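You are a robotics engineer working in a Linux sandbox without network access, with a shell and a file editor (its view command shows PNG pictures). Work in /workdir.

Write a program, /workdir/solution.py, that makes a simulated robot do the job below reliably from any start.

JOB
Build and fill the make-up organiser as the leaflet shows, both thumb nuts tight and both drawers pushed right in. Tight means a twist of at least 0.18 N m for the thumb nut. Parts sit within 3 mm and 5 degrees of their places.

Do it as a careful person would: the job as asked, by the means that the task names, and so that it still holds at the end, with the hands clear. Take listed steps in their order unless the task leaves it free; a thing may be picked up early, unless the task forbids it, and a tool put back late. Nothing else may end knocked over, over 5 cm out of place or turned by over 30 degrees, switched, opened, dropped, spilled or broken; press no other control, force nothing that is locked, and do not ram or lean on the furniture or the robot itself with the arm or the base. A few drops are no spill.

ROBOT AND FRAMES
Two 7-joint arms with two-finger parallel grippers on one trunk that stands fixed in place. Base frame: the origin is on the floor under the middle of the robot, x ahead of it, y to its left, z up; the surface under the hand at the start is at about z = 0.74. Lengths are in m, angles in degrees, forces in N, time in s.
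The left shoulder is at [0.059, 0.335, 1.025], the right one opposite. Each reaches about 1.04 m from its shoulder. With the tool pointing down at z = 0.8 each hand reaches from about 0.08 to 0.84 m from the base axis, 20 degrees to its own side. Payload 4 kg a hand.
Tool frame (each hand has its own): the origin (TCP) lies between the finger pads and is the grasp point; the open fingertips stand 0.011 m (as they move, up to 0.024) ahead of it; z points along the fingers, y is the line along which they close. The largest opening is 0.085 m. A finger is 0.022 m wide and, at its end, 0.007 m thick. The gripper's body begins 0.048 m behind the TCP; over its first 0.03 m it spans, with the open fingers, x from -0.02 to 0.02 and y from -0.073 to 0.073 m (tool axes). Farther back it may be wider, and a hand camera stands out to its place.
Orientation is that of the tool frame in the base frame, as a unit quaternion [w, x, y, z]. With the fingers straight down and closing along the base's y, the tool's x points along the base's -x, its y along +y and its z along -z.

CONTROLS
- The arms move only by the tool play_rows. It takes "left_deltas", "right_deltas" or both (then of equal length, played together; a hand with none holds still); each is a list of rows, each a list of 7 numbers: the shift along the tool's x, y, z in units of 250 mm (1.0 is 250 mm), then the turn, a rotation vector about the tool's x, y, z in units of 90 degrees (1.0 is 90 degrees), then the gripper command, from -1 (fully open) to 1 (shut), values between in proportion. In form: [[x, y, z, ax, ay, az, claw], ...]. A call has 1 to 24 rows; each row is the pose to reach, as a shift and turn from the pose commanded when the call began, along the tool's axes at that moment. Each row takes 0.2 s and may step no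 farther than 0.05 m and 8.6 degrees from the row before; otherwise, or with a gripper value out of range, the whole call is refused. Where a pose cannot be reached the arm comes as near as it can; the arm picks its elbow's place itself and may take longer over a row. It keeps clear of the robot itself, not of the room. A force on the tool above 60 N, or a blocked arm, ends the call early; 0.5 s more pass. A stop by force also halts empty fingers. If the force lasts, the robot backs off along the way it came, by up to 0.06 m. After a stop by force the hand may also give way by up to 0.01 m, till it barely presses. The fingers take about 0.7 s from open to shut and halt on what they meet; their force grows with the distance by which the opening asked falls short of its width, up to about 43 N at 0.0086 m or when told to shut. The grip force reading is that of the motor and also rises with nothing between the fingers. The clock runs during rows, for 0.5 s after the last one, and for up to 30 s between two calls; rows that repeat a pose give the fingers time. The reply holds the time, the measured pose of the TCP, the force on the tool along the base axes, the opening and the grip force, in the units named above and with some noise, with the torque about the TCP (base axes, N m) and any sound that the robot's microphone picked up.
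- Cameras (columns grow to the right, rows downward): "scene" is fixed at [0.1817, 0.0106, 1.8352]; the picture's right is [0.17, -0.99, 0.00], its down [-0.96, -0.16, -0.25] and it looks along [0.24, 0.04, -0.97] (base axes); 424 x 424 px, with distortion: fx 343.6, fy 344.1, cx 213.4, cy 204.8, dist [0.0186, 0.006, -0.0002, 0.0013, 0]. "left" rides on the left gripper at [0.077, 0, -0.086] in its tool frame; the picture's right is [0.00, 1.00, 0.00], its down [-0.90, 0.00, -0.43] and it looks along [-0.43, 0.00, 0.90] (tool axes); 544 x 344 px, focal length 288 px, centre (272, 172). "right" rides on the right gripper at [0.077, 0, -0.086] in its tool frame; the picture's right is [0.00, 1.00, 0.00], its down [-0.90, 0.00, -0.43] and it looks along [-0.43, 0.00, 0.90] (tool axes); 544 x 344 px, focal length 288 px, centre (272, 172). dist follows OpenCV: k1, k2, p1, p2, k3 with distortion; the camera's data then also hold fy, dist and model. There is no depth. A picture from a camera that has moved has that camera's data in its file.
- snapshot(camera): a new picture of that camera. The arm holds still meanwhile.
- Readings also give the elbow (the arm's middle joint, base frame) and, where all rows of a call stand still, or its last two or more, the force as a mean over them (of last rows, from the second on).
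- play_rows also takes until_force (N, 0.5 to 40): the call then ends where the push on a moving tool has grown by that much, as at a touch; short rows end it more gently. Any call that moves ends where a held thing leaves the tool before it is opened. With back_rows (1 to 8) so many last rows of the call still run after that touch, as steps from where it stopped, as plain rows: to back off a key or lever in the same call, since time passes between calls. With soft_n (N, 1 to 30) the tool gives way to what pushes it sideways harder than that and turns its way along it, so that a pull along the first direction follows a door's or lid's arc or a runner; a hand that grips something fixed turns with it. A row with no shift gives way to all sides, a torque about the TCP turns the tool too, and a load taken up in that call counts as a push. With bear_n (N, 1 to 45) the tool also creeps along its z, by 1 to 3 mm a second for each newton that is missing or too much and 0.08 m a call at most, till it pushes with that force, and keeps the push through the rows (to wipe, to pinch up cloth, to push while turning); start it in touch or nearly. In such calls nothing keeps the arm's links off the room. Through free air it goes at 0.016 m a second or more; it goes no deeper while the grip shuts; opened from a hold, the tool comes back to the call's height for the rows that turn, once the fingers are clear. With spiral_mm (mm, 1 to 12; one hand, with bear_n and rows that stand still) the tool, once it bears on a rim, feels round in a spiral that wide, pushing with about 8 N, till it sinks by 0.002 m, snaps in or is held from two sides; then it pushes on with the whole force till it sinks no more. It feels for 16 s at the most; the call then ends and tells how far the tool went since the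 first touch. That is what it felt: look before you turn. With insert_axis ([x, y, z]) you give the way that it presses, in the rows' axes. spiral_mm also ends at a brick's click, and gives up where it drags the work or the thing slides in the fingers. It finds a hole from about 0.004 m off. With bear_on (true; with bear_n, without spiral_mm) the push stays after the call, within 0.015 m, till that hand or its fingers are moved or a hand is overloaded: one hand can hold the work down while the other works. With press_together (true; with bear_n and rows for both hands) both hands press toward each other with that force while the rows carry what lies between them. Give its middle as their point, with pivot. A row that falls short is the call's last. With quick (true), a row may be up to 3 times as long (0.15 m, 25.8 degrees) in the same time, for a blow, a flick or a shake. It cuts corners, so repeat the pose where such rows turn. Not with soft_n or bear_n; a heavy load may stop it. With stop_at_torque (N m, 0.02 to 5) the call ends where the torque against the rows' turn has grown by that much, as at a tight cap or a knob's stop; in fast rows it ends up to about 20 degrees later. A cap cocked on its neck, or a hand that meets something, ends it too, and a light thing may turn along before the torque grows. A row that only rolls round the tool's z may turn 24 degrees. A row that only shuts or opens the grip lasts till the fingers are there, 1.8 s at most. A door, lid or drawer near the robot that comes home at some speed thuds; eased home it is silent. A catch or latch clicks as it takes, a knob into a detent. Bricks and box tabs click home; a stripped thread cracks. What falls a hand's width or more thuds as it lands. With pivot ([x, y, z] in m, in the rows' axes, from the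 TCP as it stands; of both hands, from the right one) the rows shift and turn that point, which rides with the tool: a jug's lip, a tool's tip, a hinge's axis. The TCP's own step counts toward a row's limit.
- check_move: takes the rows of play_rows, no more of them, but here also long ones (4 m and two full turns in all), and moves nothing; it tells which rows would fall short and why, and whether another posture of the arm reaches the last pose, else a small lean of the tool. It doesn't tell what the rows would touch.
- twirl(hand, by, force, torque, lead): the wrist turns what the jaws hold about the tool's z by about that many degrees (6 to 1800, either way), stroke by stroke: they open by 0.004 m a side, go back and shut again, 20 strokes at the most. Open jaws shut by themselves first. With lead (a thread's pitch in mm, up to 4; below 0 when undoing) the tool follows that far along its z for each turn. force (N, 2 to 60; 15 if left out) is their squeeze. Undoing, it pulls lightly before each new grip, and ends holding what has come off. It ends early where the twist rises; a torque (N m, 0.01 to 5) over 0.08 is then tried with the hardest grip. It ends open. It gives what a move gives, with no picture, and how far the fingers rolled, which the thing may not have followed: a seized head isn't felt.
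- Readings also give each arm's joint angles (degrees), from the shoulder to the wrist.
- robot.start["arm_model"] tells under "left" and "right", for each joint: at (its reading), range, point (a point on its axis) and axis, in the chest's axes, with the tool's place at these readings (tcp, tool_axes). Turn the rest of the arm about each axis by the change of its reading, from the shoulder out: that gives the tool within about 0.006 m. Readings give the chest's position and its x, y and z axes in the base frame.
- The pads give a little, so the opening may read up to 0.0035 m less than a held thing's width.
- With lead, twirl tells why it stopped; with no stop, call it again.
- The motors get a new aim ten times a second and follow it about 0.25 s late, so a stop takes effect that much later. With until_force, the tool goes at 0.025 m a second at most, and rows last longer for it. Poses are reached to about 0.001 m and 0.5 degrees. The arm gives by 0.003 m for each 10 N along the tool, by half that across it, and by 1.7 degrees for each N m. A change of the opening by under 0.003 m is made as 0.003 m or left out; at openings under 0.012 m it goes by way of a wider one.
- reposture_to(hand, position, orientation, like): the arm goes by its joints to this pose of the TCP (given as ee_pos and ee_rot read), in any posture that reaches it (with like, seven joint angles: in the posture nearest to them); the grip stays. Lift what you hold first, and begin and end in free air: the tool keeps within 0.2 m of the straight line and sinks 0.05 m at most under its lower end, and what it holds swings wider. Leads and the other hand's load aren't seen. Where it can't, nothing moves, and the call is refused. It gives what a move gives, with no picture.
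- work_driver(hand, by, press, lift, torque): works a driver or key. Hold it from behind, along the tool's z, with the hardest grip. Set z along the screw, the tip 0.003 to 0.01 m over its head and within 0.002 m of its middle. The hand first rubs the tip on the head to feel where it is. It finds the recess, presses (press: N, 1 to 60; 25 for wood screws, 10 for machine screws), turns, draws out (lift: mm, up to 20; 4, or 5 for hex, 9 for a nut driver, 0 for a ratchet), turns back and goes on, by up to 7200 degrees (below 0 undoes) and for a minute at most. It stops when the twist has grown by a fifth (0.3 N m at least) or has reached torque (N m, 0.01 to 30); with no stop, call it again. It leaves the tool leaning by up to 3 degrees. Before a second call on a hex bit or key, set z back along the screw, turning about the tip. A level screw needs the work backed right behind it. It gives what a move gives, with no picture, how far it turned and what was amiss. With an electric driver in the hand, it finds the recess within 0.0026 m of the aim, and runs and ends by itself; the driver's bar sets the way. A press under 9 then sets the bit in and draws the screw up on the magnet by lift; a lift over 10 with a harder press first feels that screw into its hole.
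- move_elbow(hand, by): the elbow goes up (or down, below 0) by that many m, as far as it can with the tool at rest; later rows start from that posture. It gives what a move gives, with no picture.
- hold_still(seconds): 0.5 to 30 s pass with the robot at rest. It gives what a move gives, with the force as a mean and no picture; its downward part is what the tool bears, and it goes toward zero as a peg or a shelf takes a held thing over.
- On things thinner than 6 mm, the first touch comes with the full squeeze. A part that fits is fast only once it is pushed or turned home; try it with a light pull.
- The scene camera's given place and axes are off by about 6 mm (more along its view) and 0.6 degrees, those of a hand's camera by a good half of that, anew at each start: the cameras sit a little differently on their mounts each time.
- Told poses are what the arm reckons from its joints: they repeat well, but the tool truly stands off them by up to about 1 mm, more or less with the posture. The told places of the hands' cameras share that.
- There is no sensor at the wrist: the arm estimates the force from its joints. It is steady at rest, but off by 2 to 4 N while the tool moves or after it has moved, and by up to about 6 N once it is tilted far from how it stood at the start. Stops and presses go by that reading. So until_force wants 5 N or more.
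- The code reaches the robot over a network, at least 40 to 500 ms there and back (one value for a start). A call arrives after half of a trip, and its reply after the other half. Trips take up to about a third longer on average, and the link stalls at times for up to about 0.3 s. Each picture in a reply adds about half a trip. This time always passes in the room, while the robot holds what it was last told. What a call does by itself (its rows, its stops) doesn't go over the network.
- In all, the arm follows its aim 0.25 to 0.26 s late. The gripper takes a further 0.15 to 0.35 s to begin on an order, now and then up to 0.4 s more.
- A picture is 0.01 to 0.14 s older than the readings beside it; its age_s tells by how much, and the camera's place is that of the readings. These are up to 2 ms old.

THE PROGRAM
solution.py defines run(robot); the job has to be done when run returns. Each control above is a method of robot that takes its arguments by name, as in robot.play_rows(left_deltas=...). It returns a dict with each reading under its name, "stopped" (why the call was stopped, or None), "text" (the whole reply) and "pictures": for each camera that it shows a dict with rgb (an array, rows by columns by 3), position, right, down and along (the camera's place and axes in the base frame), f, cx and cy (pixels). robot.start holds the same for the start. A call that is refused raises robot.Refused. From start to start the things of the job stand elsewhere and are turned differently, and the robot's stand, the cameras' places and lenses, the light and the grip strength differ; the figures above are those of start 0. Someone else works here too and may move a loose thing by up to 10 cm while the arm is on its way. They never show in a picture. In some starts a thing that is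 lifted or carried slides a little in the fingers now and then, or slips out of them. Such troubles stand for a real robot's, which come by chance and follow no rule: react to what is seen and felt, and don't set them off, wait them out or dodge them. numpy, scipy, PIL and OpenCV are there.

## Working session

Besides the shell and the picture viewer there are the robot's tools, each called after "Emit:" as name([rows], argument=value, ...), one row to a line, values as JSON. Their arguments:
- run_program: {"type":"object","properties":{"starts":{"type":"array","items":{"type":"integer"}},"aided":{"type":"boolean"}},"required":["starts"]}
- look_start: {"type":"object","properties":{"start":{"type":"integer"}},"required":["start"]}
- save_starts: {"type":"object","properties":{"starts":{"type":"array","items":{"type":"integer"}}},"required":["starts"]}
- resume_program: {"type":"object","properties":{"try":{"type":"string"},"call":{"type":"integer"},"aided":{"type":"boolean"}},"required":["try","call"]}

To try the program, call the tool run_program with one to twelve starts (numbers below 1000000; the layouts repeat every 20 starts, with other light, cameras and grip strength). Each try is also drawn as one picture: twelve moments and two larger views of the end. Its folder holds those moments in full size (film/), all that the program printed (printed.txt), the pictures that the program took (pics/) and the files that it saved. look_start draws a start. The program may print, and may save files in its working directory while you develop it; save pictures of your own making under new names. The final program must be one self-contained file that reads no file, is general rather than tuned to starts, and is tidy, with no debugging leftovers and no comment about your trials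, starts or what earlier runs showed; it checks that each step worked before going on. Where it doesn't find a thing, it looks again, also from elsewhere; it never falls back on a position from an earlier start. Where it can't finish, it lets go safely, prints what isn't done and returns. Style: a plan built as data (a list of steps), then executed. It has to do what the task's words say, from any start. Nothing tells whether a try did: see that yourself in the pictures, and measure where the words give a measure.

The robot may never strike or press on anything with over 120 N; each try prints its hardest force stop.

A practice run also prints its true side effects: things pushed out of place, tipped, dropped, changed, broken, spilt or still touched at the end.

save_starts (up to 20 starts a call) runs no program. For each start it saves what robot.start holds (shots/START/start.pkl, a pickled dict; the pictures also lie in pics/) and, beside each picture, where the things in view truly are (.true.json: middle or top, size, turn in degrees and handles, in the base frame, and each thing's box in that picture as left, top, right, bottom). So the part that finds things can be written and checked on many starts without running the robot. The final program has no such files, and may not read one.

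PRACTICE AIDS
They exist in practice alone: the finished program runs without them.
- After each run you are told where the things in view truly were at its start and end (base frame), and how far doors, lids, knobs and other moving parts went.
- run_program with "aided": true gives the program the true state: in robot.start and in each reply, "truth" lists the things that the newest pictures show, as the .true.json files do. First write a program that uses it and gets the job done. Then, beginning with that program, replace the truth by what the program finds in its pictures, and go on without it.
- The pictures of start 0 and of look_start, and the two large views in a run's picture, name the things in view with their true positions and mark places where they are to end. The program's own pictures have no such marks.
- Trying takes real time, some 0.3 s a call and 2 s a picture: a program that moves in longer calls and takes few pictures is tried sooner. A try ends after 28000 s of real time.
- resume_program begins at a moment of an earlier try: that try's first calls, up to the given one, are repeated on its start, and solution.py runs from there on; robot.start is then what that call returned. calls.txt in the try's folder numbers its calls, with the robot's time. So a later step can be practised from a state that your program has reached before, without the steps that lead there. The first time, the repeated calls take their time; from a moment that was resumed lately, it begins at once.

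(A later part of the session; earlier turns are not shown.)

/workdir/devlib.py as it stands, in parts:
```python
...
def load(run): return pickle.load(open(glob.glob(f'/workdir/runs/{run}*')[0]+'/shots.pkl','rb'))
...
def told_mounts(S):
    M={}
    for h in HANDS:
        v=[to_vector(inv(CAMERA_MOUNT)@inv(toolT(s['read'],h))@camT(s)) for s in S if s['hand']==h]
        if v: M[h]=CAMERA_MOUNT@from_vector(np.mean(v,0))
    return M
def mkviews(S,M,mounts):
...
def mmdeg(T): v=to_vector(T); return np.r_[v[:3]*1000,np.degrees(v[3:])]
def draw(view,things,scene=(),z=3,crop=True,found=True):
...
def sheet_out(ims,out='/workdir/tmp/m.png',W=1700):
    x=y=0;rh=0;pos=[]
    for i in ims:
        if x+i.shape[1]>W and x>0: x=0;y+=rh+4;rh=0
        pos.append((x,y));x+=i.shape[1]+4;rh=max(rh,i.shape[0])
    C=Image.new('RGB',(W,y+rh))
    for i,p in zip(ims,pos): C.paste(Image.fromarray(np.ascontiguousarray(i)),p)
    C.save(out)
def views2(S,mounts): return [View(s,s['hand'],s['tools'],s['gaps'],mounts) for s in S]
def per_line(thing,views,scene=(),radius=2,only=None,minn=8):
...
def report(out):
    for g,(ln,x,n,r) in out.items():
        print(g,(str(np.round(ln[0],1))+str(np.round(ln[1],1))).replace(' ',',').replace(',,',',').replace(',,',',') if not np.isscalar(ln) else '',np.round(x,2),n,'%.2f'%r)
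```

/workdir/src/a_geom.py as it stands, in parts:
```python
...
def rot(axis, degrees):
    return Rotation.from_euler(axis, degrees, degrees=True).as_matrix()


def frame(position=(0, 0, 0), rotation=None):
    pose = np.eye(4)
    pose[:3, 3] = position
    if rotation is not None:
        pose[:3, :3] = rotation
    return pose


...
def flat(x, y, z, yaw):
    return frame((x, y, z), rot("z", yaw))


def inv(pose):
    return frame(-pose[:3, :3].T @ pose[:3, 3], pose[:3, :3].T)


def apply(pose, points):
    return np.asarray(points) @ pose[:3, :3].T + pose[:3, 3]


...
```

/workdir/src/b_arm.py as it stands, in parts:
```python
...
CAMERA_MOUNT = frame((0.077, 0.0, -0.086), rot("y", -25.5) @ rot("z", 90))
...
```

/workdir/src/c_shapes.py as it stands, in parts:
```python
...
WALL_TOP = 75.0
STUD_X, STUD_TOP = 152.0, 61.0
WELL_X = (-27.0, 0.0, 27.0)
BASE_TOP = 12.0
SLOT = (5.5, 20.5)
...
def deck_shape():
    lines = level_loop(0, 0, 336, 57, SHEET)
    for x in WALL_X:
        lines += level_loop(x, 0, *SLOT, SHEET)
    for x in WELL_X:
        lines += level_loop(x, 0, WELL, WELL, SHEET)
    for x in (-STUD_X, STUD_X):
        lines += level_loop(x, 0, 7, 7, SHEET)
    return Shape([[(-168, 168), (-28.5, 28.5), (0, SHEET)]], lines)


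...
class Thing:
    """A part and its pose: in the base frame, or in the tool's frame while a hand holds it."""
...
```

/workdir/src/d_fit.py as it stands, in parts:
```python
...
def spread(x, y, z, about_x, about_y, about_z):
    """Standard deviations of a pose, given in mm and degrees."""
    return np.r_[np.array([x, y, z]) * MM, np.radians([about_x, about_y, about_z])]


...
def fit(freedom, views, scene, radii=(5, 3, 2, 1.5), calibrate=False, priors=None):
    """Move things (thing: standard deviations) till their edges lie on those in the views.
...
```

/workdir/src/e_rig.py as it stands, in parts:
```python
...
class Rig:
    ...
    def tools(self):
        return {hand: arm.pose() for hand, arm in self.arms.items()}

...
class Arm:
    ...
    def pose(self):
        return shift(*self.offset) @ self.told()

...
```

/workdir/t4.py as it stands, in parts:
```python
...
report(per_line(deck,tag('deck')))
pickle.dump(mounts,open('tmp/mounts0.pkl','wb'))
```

```bash
cd /workdir && sed -i 's/^BASE_TOP = 12.0/BASE_TOP = 16.0/; s/^STUD_X, STUD_TOP = 152.0, 61.0/STUD_X, STUD_TOP = 152.0, 57.0/; s/level_loop(x, 0, 7, 7, SHEET)/level_loop(x, 0, 6.6, 6.6, SHEET)/' src/c_shapes.py && cat > t5.py <<'E'
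from devlib import *
S=load('006')
mounts=pickle.load(open('tmp/mounts0.pkl','rb'))
V=views2(S,mounts)
tag=lambda *t:[v for v,s in zip(V,S) if s['tag'] in t]
base=Thing('base',flat(.5152,.151,.756,-72.4))
fit({base:spread(20,20,.1,.1,.1,20)},tag('spinR'),[],radii=(10,8,5,3,2,1.5,1.5),calibrate=True)
print(mmdeg(base.pose),mmdeg(inv(CAMERA_MOUNT)@mounts['right']))
pickle.dump(mounts,open('tmp/mounts0b.pkl','wb'))
F=spread(20,20,5,.3,.3,20)
walls=[Thing('wall',flat(x,y,.755,-92)) for x,y in((.525,.393),(.526,.435),(.528,.477),(.53,.519))]
vs=tag('walls')
print(fit({w:spread(20,20,3,1,1,20) for w in walls},vs,walls,radii=(4,3,2,1.5,1.5)).values())
for w in walls: print(mmdeg(w.pose))
for w in walls[:1]+walls[3:]: report(per_line(w,vs,walls,minn=6))
sheet_out([draw(v,walls) for v in vs])
E
python t5.py
```

```text
[516.095 151.19  755.99    0.035  -0.121 -72.525] [-1.233  2.277 -8.516 -0.035 -0.149 -0.042]
dict_values([np.float64(0.8799463447350772), np.float64(0.8710691823899371), np.float64(0.8538205980066446), np.float64(0.8814317673378076)])
[524.376 391.572 755.363   0.014  -0.004 -92.103]
[525.942 433.338 755.181  -0.186  -0.183 -92.196]
[527.518 475.823 755.136   0.126   0.149 -92.073]
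[528.955 517.656 755.054  -0.046   0.078 -92.105]
1 [,-2.5,-61.,0.,][,-2.5,-45.,0.,] [ 0.23  0.   -0.12] 9 0.09
3 [,-2.5,-45.,-7.,][,-2.5,-25.,-7.,] [-1.69  0.   -0.38] 9 0.15
7 [-2.5,20.,-7.,][-2.5,40.,-7.,] [-1.37 -0.   -0.3 ] 7 0.09
9 [-2.5,40.,0.,][-2.5,61.,0.,] [ 0.29  0.   -0.11] 11 0.14
10 [-2.5,61.,0.,][-2.5,61.,75.,] [-0.07 -0.28  0.  ] 61 0.28
11 [-2.5,61.,75.,][-2.5,54.,75.,] [ 0.01 -0.   -0.15] 18 0.14
12 [-2.5,54.,75.,][-2.5,54.,37.5] [-0.14  0.08  0.  ] 46 0.17
13 [-2.5,54.,37.5][-2.5,48.,37.5] [0.32 0.   0.4 ] 8 0.14
14 [-2.5,48.,37.5][-2.5,48.,75.,] [-0.12  0.05  0.  ] 45 0.10
15 [-2.5,48.,75.,][-2.5,10.,75.,] [ 0.02 -0.   -0.02] 107 0.14
16 [-2.5,10.,75.,][-2.5,10.,37.5] [ 0.31 -0.33  0.  ] 53 0.17
17 [-2.5,10.,37.5][-2.5,4.,37.5] [0.29 0.   0.06] 14 0.29
18 [-2.5,4.,37.5][-2.5,4.,75.,] [ 0.1   0.25 -0.  ] 45 0.14
19 [-2.5,4.,75.,][-2.5,-3.,75.,] [ 0.06 -0.   -0.12] 15 0.20
20 [-2.5,-3.,75.,][-2.5,-3.,40.,] [ 0.17  0.03 -0.  ] 68 0.18
21 [-2.5,-3.,40.,][,-2.5,-21.,40.,] [-0.01 -0.   -0.  ] 47 0.06
22 [,-2.5,-21.,40.,][,-2.5,-21.,44.6] [ 0.38  0.06 -0.  ] 6 0.04
23 [,-2.5,-21.,44.6][,-2.5,-41.,44.6] [-0.01 -0.    0.06] 48 0.11
24 [,-2.5,-41.,44.6][,-2.5,-41.,40.,] [ 1.39 -0.4   0.  ] 7 0.47
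25 [,-2.5,-41.,40.,][,-2.5,-61.,40.,] [ 0.01 -0.   -0.12] 62 0.09
26 [,-2.5,-61.,40.,][,-2.5,-61.,0.,] [ 0.21 -0.01  0.  ] 51 0.16
29 [,2.5,-45.,-7.,][,2.5,-25.,-7.,] [-0.63  0.    0.23] 10 0.02
31 [,2.5,-25.,0.,][,2.5,20.,0.,] [ 0.54  0.   -0.21] 17 0.05
33 [,2.5,20.,-7.,][,2.5,40.,-7.,] [-0.83 -0.    0.31] 10 0.08
35 [,2.5,40.,0.,][,2.5,61.,0.,] [-0.19 -0.   -0.08] 18 0.13
36 [,2.5,61.,0.,][,2.5,61.,75.,] [-0.24  0.14 -0.  ] 43 0.09
37 [,2.5,61.,75.,][,2.5,54.,75.,] [-0.04 -0.    0.02] 15 0.07
38 [,2.5,54.,75.,][,2.5,54.,37.5] [0.46 0.21 0.  ] 24 0.24
39 [,2.5,54.,37.5][,2.5,48.,37.5] [-0.28  0.    0.34] 8 0.13
40 [,2.5,48.,37.5][,2.5,48.,75.,] [-0.21  0.19 -0.  ] 18 0.13
41 [,2.5,48.,75.,][,2.5,10.,75.,] [-0.02 -0.    0.03] 83 0.12
42 [,2.5,10.,75.,][,2.5,10.,37.5] [-0.15 -0.4  -0.  ] 18 0.20
43 [,2.5,10.,37.5][,2.5,4.,37.5] [-0.25  0.    0.21] 10 0.14
44 [,2.5,4.,37.5][,2.5,4.,75.,] [-0.13  0.03  0.  ] 35 0.24
45 [,2.5,4.,75.,][,2.5,-3.,75.,] [-0.04 -0.   -0.01] 15 0.11
46 [,2.5,-3.,75.,][,2.5,-3.,40.,] [-0.02 -0.09 -0.  ] 32 0.17
47 [,2.5,-3.,40.,][,2.5,-21.,40.,] [ 0.08  0.   -0.23] 33 0.07
48 [,2.5,-21.,40.,][,2.5,-21.,44.6] [-0.35 -0.16  0.  ] 6 0.53
49 [,2.5,-21.,44.6][,2.5,-41.,44.6] [-0.14 -0.    0.3 ] 41 0.05
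51 [,2.5,-41.,40.,][,2.5,-61.,40.,] [-0.07 -0.    0.13] 43 0.08
52 [,2.5,-61.,40.,][,2.5,-61.,0.,] [ 0.05  0.23 -0.  ] 28 0.08
63 [-2.5,61.,75.,][,2.5,61.,75.,] [ 0.   -0.21  0.39] 12 0.13
64 [-2.5,54.,75.,][,2.5,54.,75.,] [ 0.    0.63 -0.03] 11 0.14
67 [-2.5,48.,75.,][,2.5,48.,75.,] [-0.   -0.96  0.37] 12 0.29
68 [-2.5,10.,75.,][,2.5,10.,75.,] [-0.    0.61 -0.12] 8 0.06
70 [-2.5,4.,37.5][,2.5,4.,37.5] [-0.   -0.18 -0.87] 6 0.33
71 [-2.5,4.,75.,][,2.5,4.,75.,] [ 0.   -1.05 -0.04] 12 0.12
72 [-2.5,-3.,75.,][,2.5,-3.,75.,] [ 0.   -0.03 -0.2 ] 14 0.08
76 [,-2.5,-41.,44.6][,2.5,-41.,44.6] [ 0.   -0.31  0.2 ] 7 0.12
78 [,-2.5,-61.,40.,][,2.5,-61.,40.,] [-0.    0.04  0.08] 12 0.03
1 [,-2.5,-61.,0.,][,-2.5,-45.,0.,] [-0.16 -0.   -1.03] 9 0.09
3 [,-2.5,-45.,-7.,][,-2.5,-25.,-7.,] [0.47 0.   2.15] 13 0.28
5 [,-2.5,-25.,0.,][-2.5,20.,0.,] [-0.1  -0.   -0.25] 21 0.06
7 [-2.5,20.,-7.,][-2.5,40.,-7.,] [ 0.67 -0.    1.9 ] 15 0.15
9 [-2.5,40.,0.,][-2.5,61.,0.,] [-0.18  0.   -0.16] 13 0.07
10 [-2.5,61.,0.,][-2.5,61.,75.,] [ 0.13  0.05 -0.  ] 44 0.09
11 [-2.5,61.,75.,][-2.5,54.,75.,] [ 0.09 -0.    0.06] 21 0.14
12 [-2.5,54.,75.,][-2.5,54.,37.5] [-0.37  0.23  0.  ] 26 0.14
13 [-2.5,54.,37.5][-2.5,48.,37.5] [ 0.15  0.   -0.01] 9 0.33
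14 [-2.5,48.,37.5][-2.5,48.,75.,] [ 0.35  0.34 -0.  ] 20 0.14
15 [-2.5,48.,75.,][-2.5,10.,75.,] [0.07 0.   0.1 ] 107 0.09
16 [-2.5,10.,75.,][-2.5,10.,37.5] [ 0.58 -0.28 -0.  ] 34 0.10
17 [-2.5,10.,37.5][-2.5,4.,37.5] [ 0.24 -0.   -0.01] 13 0.13
18 [-2.5,4.,37.5][-2.5,4.,75.,] [0.23 0.15 0.  ] 36 0.16
19 [-2.5,4.,75.,][-2.5,-3.,75.,] [0.14 0.   0.13] 18 0.14
20 [-2.5,-3.,75.,][-2.5,-3.,40.,] [ 0.38 -0.11  0.  ] 39 0.16
21 [-2.5,-3.,40.,][,-2.5,-21.,40.,] [ 0.12 -0.    0.08] 41 0.05
23 [,-2.5,-21.,44.6][,-2.5,-41.,44.6] [0.13 0.   0.33] 56 0.06
25 [,-2.5,-41.,40.,][,-2.5,-61.,40.,] [0.07 0.   0.  ] 46 0.03
26 [,-2.5,-61.,40.,][,-2.5,-61.,0.,] [ 0.72 -0.19  0.  ] 34 0.12
27 [,2.5,-61.,0.,][,2.5,-45.,0.,] [-0.12  0.   -0.28] 18 0.21
29 [,2.5,-45.,-7.,][,2.5,-25.,-7.,] [ 1.65  0.   -0.13] 9 0.12
31 [,2.5,-25.,0.,][,2.5,20.,0.,] [-0.43 -0.   -0.65] 31 0.16
35 [,2.5,40.,0.,][,2.5,61.,0.,] [-0.06  0.   -0.15] 13 0.23
36 [,2.5,61.,0.,][,2.5,61.,75.,] [ 0.27 -0.27 -0.  ] 80 0.10
37 [,2.5,61.,75.,][,2.5,54.,75.,] [ 0.02 -0.   -0.03] 21 0.10
38 [,2.5,54.,75.,][,2.5,54.,37.5] [ 0.12  0.08 -0.  ] 44 0.21
39 [,2.5,54.,37.5][,2.5,48.,37.5] [-0.25 -0.    0.12] 12 0.43
40 [,2.5,48.,37.5][,2.5,48.,75.,] [ 0.11 -0.06 -0.  ] 42 0.10
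41 [,2.5,48.,75.,][,2.5,10.,75.,] [-0.11 -0.   -0.03] 110 0.06
42 [,2.5,10.,75.,][,2.5,10.,37.5] [ 0.06 -0.07 -0.  ] 60 0.15
43 [,2.5,10.,37.5][,2.5,4.,37.5] [ 0.07  0.   -0.39] 16 0.23
44 [,2.5,4.,37.5][,2.5,4.,75.,] [ 0.01 -0.01  0.  ] 62 0.06
45 [,2.5,4.,75.,][,2.5,-3.,75.,] [-0.14  0.   -0.05] 19 0.04
46 [,2.5,-3.,75.,][,2.5,-3.,40.,] [-0.41 -0.09  0.  ] 80 0.22
47 [,2.5,-3.,40.,][,2.5,-21.,40.,] [0.02 0.   0.08] 51 0.12
48 [,2.5,-21.,40.,][,2.5,-21.,44.6] [-0.38  0.18  0.  ] 6 0.22
49 [,2.5,-21.,44.6][,2.5,-41.,44.6] [ 0.02  0.   -0.09] 46 0.15
50 [,2.5,-41.,44.6][,2.5,-41.,40.,] [-1.15 -0.79 -0.  ] 7 0.24
51 [,2.5,-41.,40.,][,2.5,-61.,40.,] [ 0.02 -0.   -0.03] 55 0.09
52 [,2.5,-61.,40.,][,2.5,-61.,0.,] [-0.55 -0.33  0.  ] 70 0.24
63 [-2.5,61.,75.,][,2.5,61.,75.,] [ 0.   -0.03  0.3 ] 12 0.08
64 [-2.5,54.,75.,][,2.5,54.,75.,] [ 0.    0.25 -0.35] 12 0.26
67 [-2.5,48.,75.,][,2.5,48.,75.,] [-0.   -0.86  0.57] 12 0.21
68 [-2.5,10.,75.,][,2.5,10.,75.,] [ 0.    0.41 -0.28] 9 0.10
71 [-2.5,4.,75.,][,2.5,4.,75.,] [ 0.   -0.94  0.48] 12 0.24
72 [-2.5,-3.,75.,][,2.5,-3.,75.,] [-0.   -0.26 -0.63] 13 0.13
76 [,-2.5,-41.,44.6][,2.5,-41.,44.6] [ 0.   -0.66 -0.24] 10 0.11
78 [,-2.5,-61.,40.,][,2.5,-61.,40.,] [-0.    0.18  0.27] 12 0.14
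```

View /workdir/tmp/m.png

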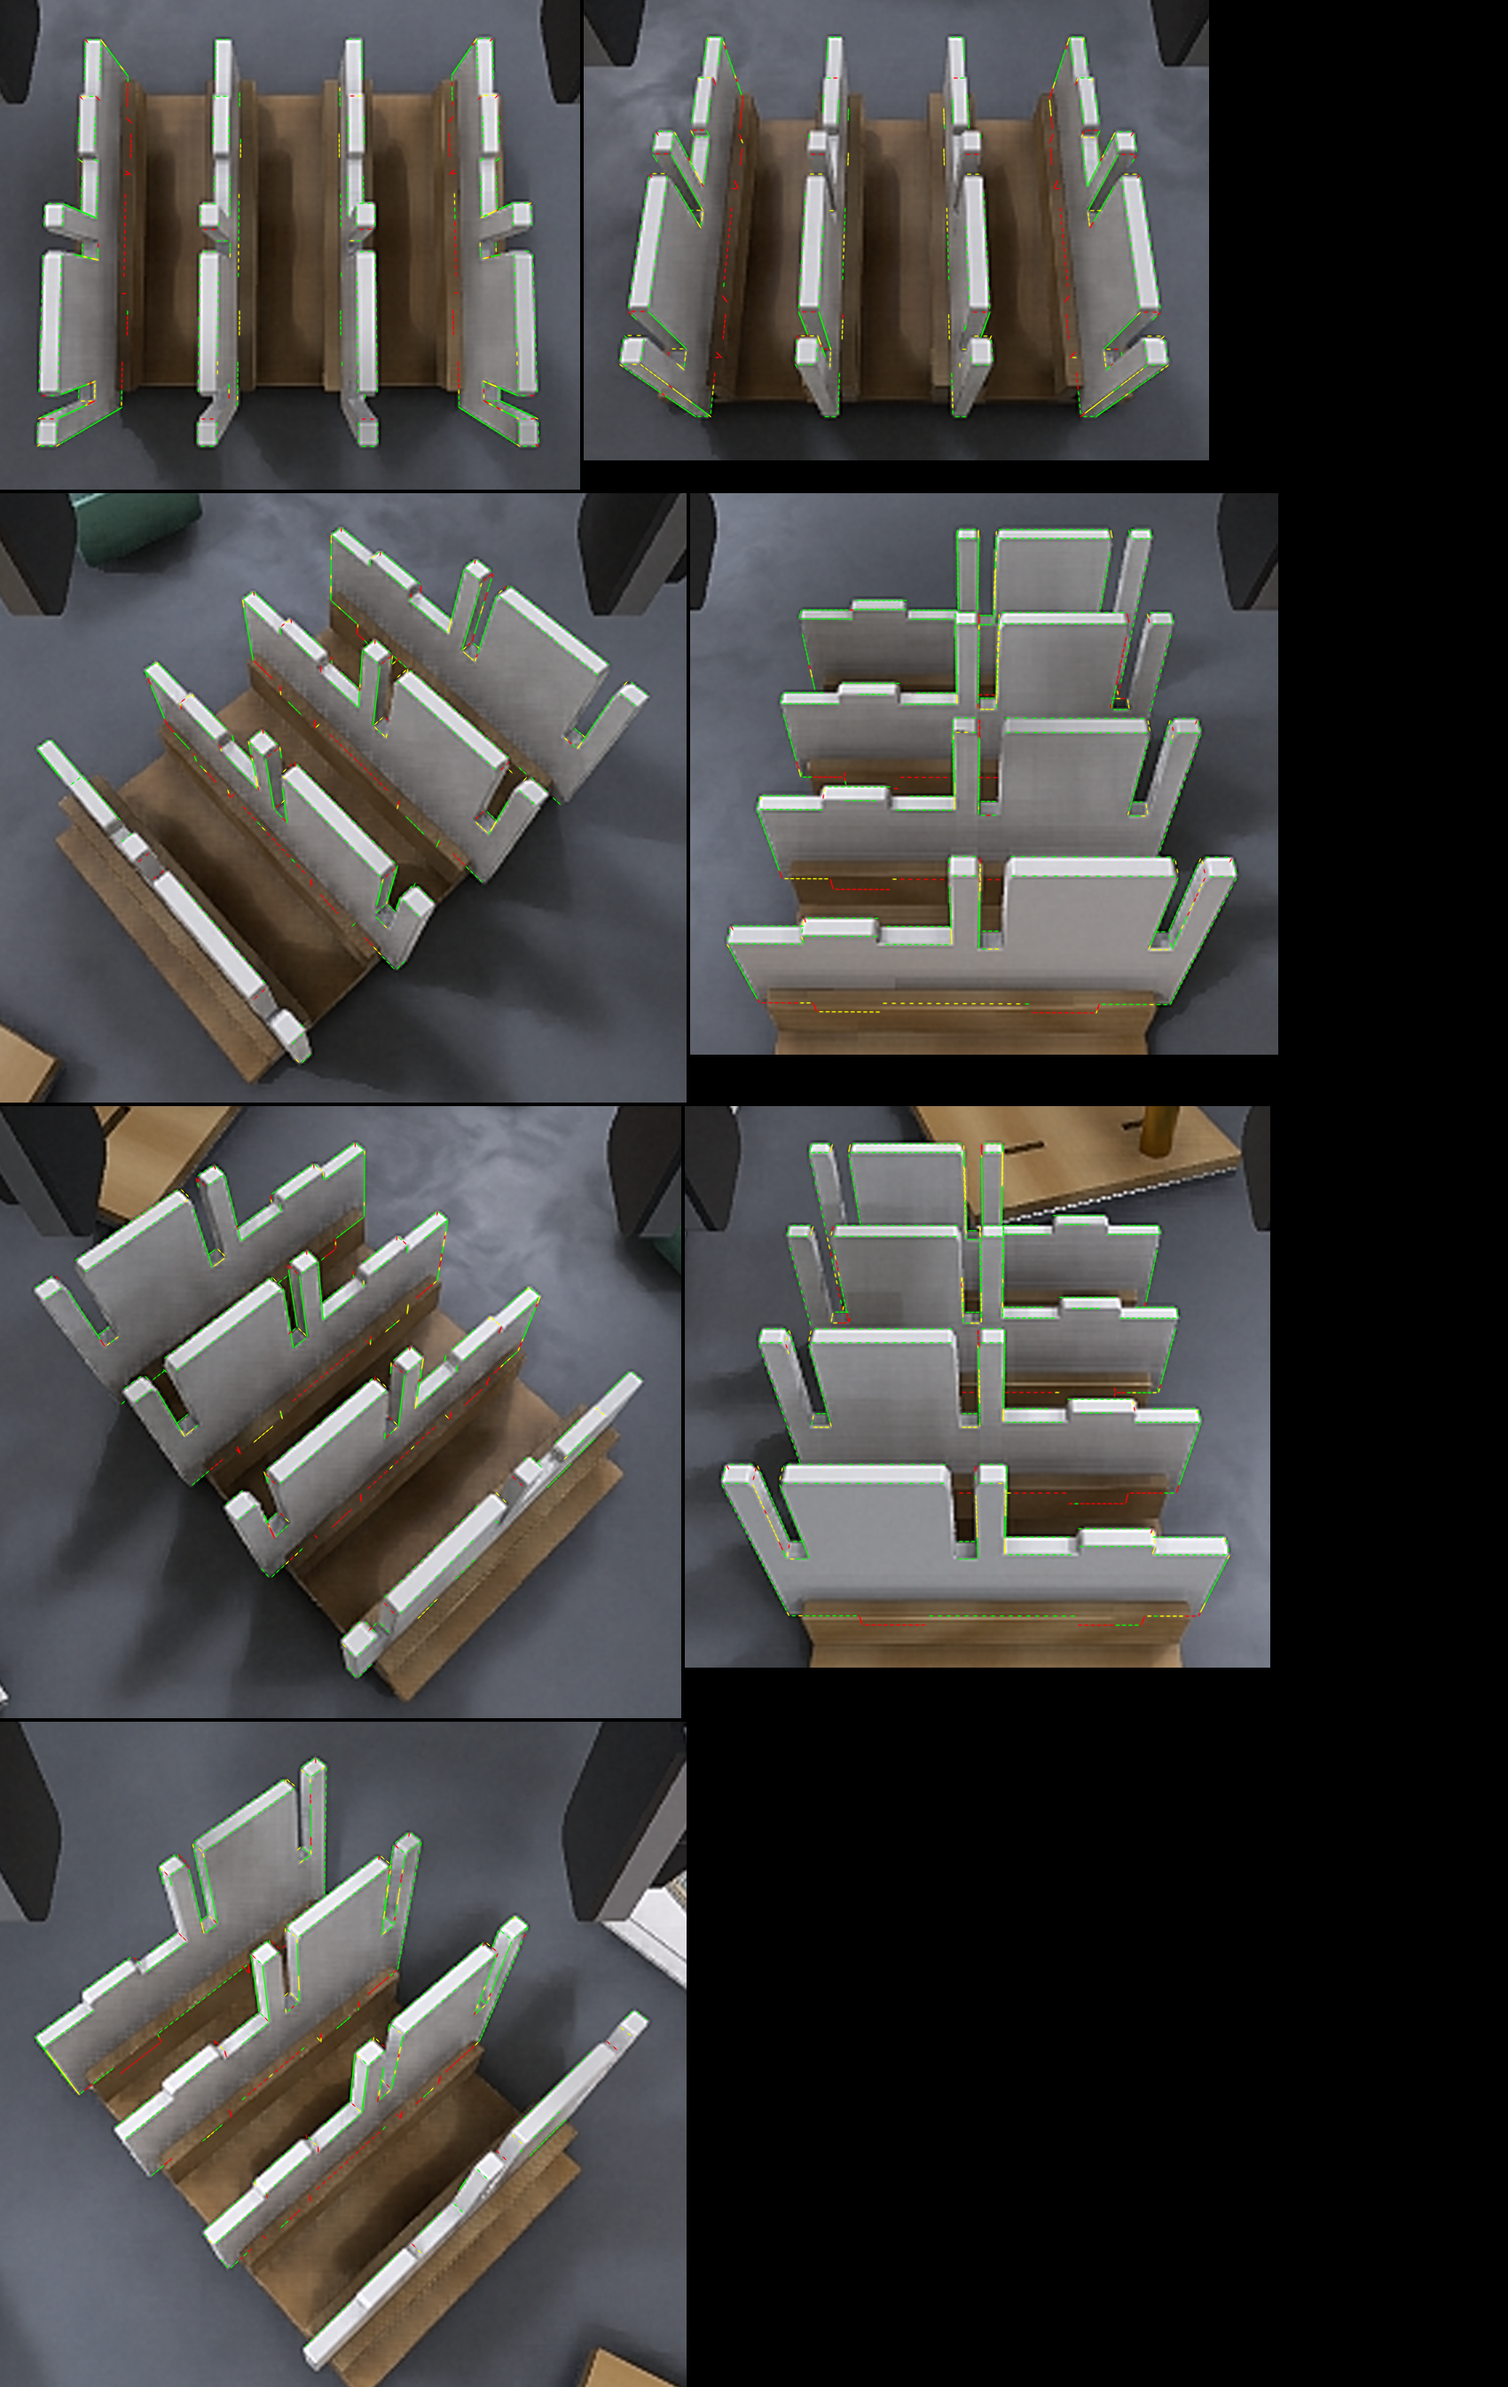

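```bash
cd /workdir && cat > t6.py <<'E'
from devlib import *
S=load('004')
mounts=pickle.load(open('tmp/mounts0b.pkl','rb'))
V=mkviews(S,told_mounts(S),mounts)
for i in range(20,32): print(i,S[i]['tag'],V[i].hand,mmdeg(V[i].tools['left'])[:3],V[i].gaps)
w=Thing('wall',flat(.5244,.3916,.7552,-92.1))
fit({w:spread(20,20,3,1,1,20)},V[20:23],[],radii=(4,3,2,1.5))
print(mmdeg(w.pose))
T=V[26].tools['left']
# held: tool at wall y=+28, z .831
g=inv(frame(apply(w.pose,(0,.028,.076)),w.pose[:3,:3]@rot('z',90)@rot('y',180)))@w.pose
print(g, T)
w.holder='left'; w.pose=g
ims=[draw(v,[w]) for v in V[23:29]]
print(fit({w:spread(5,5,5,3,3,3)},V[26:29],[],radii=(8,5,3,2,1.5)).values(),mmdeg(inv(g)@w.pose))
report(per_line(w,V[26:29],minn=4))
sheet_out([draw(v,[w]) for v in V[23:29]])
E
python t6.py
```

```text
20 prewall left [553.597 392.05  899.282] {'left': 0.0297, 'right': 0.0851}
21 prewall left [552.506 391.243 850.174] {'left': 0.0297, 'right': 0.0851}
22 prewall left [553.108 391.371 830.573] {'left': 0.0297, 'right': 0.0851}
23 held left [553.029 391.638 830.93 ] {'left': 0.005, 'right': 0.0851}
24 held left [552.741 391.236 919.854] {'left': 0.005, 'right': 0.0851}
25 held left [499.364 100.174 980.858] {'left': 0.005, 'right': 0.0851}
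26 wallside right [499.6 101.2 980.8] {'left': 0.005, 'right': 0.0851}
27 wallside right [499.5 101.2 980.8] {'left': 0.005, 'right': 0.0851}
28 wallside right [499.4 101.1 980.9] {'left': 0.005, 'right': 0.0851}
29 panel right [ 500.3  449.9 1050.5] {'left': 0.005, 'right': 0.0851}
30 panel right [ 500.3  449.8 1050.6] {'left': 0.005, 'right': 0.0851}
31 panel right [ 500.4  449.9 1050.5] {'left': 0.005, 'right': 0.0851}
[524.936 392.445 755.624   0.031   0.018 -92.085]
[[-0.    -1.    -0.     0.028]
 [-1.     0.     0.     0.   ]
 [ 0.     0.    -1.     0.076]
 [ 0.     0.     0.     1.   ]] [[ 1.    -0.002  0.004  0.5  ]
 [-0.002 -1.    -0.006  0.101]
 [ 0.004  0.006 -1.     0.981]
 [ 0.     0.     0.     1.   ]]
dict_values([np.float64(0.6040955631399317)]) [ 1.458 -2.715  0.102  0.043  0.74  -0.01 ]
1 [,-2.5,-61.,0.,][,-2.5,-45.,0.,] [ 0.21 -0.    0.11] 7 0.37
2 [,-2.5,-45.,0.,][,-2.5,-45.,-7.,] [ 0.31  0.2  -0.  ] 5 0.78
3 [,-2.5,-45.,-7.,][,-2.5,-25.,-7.,] [ 0.35  0.   -0.66] 10 0.89
5 [,-2.5,-25.,0.,][-2.5,20.,0.,] [-0.03  0.   -0.02] 31 0.03
6 [-2.5,20.,0.,][-2.5,20.,-7.,] [ 1.12 -0.6   0.  ] 9 0.35
7 [-2.5,20.,-7.,][-2.5,40.,-7.,] [-0.27 -0.   -0.28] 28 0.32
9 [-2.5,40.,0.,][-2.5,61.,0.,] [-0.04 -0.    0.11] 30 0.07
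10 [-2.5,61.,0.,][-2.5,61.,75.,] [ 0.03 -0.17 -0.  ] 20 0.10
11 [-2.5,61.,75.,][-2.5,54.,75.,] [-0.94 -0.   -0.26] 9 0.14
12 [-2.5,54.,75.,][-2.5,54.,37.5] [-0.41  0.13 -0.  ] 48 0.09
13 [-2.5,54.,37.5][-2.5,48.,37.5] [-0.04  0.   -0.11] 6 0.04
16 [-2.5,10.,75.,][-2.5,10.,37.5] [-0.73  0.2   0.  ] 5 0.12
17 [-2.5,10.,37.5][-2.5,4.,37.5] [-0.05 -0.    0.14] 5 0.11
18 [-2.5,4.,37.5][-2.5,4.,75.,] [ 0.06 -0.01 -0.  ] 26 0.15
19 [-2.5,4.,75.,][-2.5,-3.,75.,] [-0.92 -0.    0.17] 4 0.21
20 [-2.5,-3.,75.,][-2.5,-3.,40.,] [ 0.05  0.05 -0.  ] 29 0.08
25 [,-2.5,-41.,40.,][,-2.5,-61.,40.,] [-0.02 -0.    0.13] 10 1.06
26 [,-2.5,-61.,40.,][,-2.5,-61.,0.,] [-0.3   0.12  0.  ] 23 0.82
36 [,2.5,61.,0.,][,2.5,61.,75.,] [ 0.01 -0.1   0.  ] 20 0.04
38 [,2.5,54.,75.,][,2.5,54.,37.5] [ 0.01  0.03 -0.  ] 32 0.05
```

View /workdir/tmp/m.png

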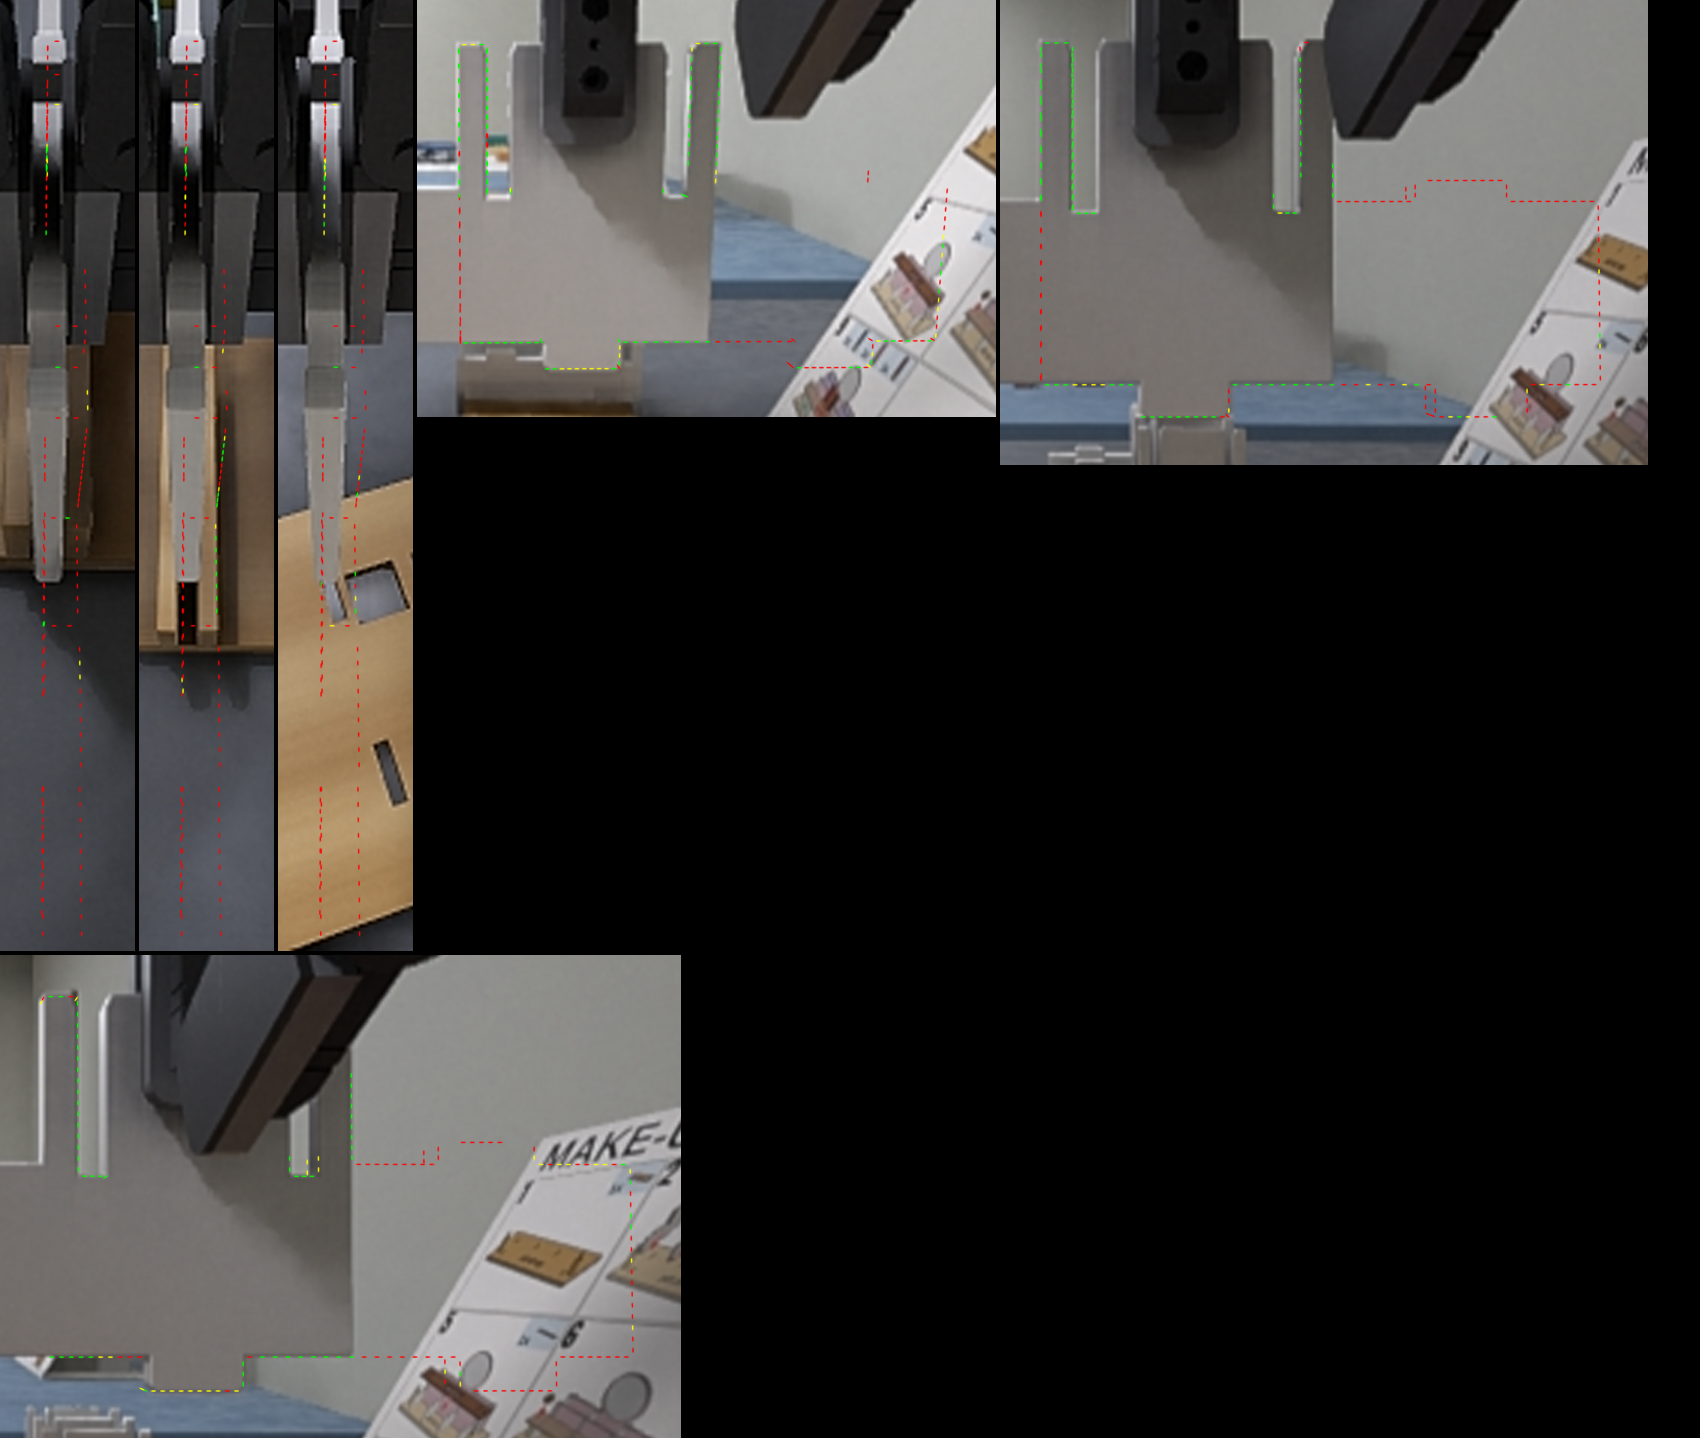

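```bash
cd /workdir && sed -i "s/@rot('z',90)@rot('y',180)/@rot('z',-90)@rot('y',180)/; s/^for i in range(20,32).*//; s/^print(g, T)//" t6.py && python t6.py
```

```text
[524.936 392.445 755.624   0.031   0.018 -92.085]
dict_values([np.float64(0.8825561312607945)]) [-0.476  0.266  0.068 -0.154 -0.678  0.783]
18 [-2.5,4.,37.5][-2.5,4.,75.,] [-0.  0. -0.] 32 0.03
20 [-2.5,-3.,75.,][-2.5,-3.,40.,] [-0.02  0.19  0.  ] 32 0.06
27 [,2.5,-61.,0.,][,2.5,-45.,0.,] [0.06 0.   0.19] 23 0.10
28 [,2.5,-45.,0.,][,2.5,-45.,-7.,] [ 0.27 -1.08 -0.  ] 5 0.04
29 [,2.5,-45.,-7.,][,2.5,-25.,-7.,] [ 0.36 -0.    0.01] 28 0.28
31 [,2.5,-25.,0.,][,2.5,20.,0.,] [-0.32 -0.    0.2 ] 47 0.14
33 [,2.5,20.,-7.,][,2.5,40.,-7.,] [-0.1 -0.  -0.2] 29 0.21
34 [,2.5,40.,-7.,][,2.5,40.,0.,] [0.94 0.75 0.  ] 9 0.22
35 [,2.5,40.,0.,][,2.5,61.,0.,] [0.2  0.   0.13] 30 0.10
36 [,2.5,61.,0.,][,2.5,61.,75.,] [ 0.41 -0.2  -0.  ] 50 0.07
37 [,2.5,61.,75.,][,2.5,54.,75.,] [ 0.9  -0.    0.19] 4 0.18
38 [,2.5,54.,75.,][,2.5,54.,37.5] [ 0.01  0.03 -0.  ] 13 0.19
39 [,2.5,54.,37.5][,2.5,48.,37.5] [ 0.03 -0.    0.16] 6 0.23
40 [,2.5,48.,37.5][,2.5,48.,75.,] [ 1.06 -0.32 -0.  ] 5 0.19
43 [,2.5,10.,37.5][,2.5,4.,37.5] [ 0.24  0.   -0.21] 6 0.11
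44 [,2.5,4.,37.5][,2.5,4.,75.,] [ 0.74 -0.16  0.  ] 48 0.16
45 [,2.5,4.,75.,][,2.5,-3.,75.,] [ 0.48  0.   -0.4 ] 9 0.11
46 [,2.5,-3.,75.,][,2.5,-3.,40.,] [-0.03  0.19 -0.  ] 32 0.08
47 [,2.5,-3.,40.,][,2.5,-21.,40.,] [-0.47  0.   -0.21] 18 0.23
49 [,2.5,-21.,44.6][,2.5,-41.,44.6] [-0.04  0.   -0.02] 19 0.03
50 [,2.5,-41.,44.6][,2.5,-41.,40.,] [ 0.38 -0.96  0.  ] 6 0.40
51 [,2.5,-41.,40.,][,2.5,-61.,40.,] [-0.03  0.   -0.12] 20 0.05
52 [,2.5,-61.,40.,][,2.5,-61.,0.,] [-0.04 -0.17  0.  ] 49 0.11
59 [-2.5,20.,-7.,][,2.5,20.,-7.,] [-0.   -0.56 -0.05] 4 0.15
72 [-2.5,-3.,75.,][,2.5,-3.,75.,] [0.   0.25 1.28] 4 0.07
```

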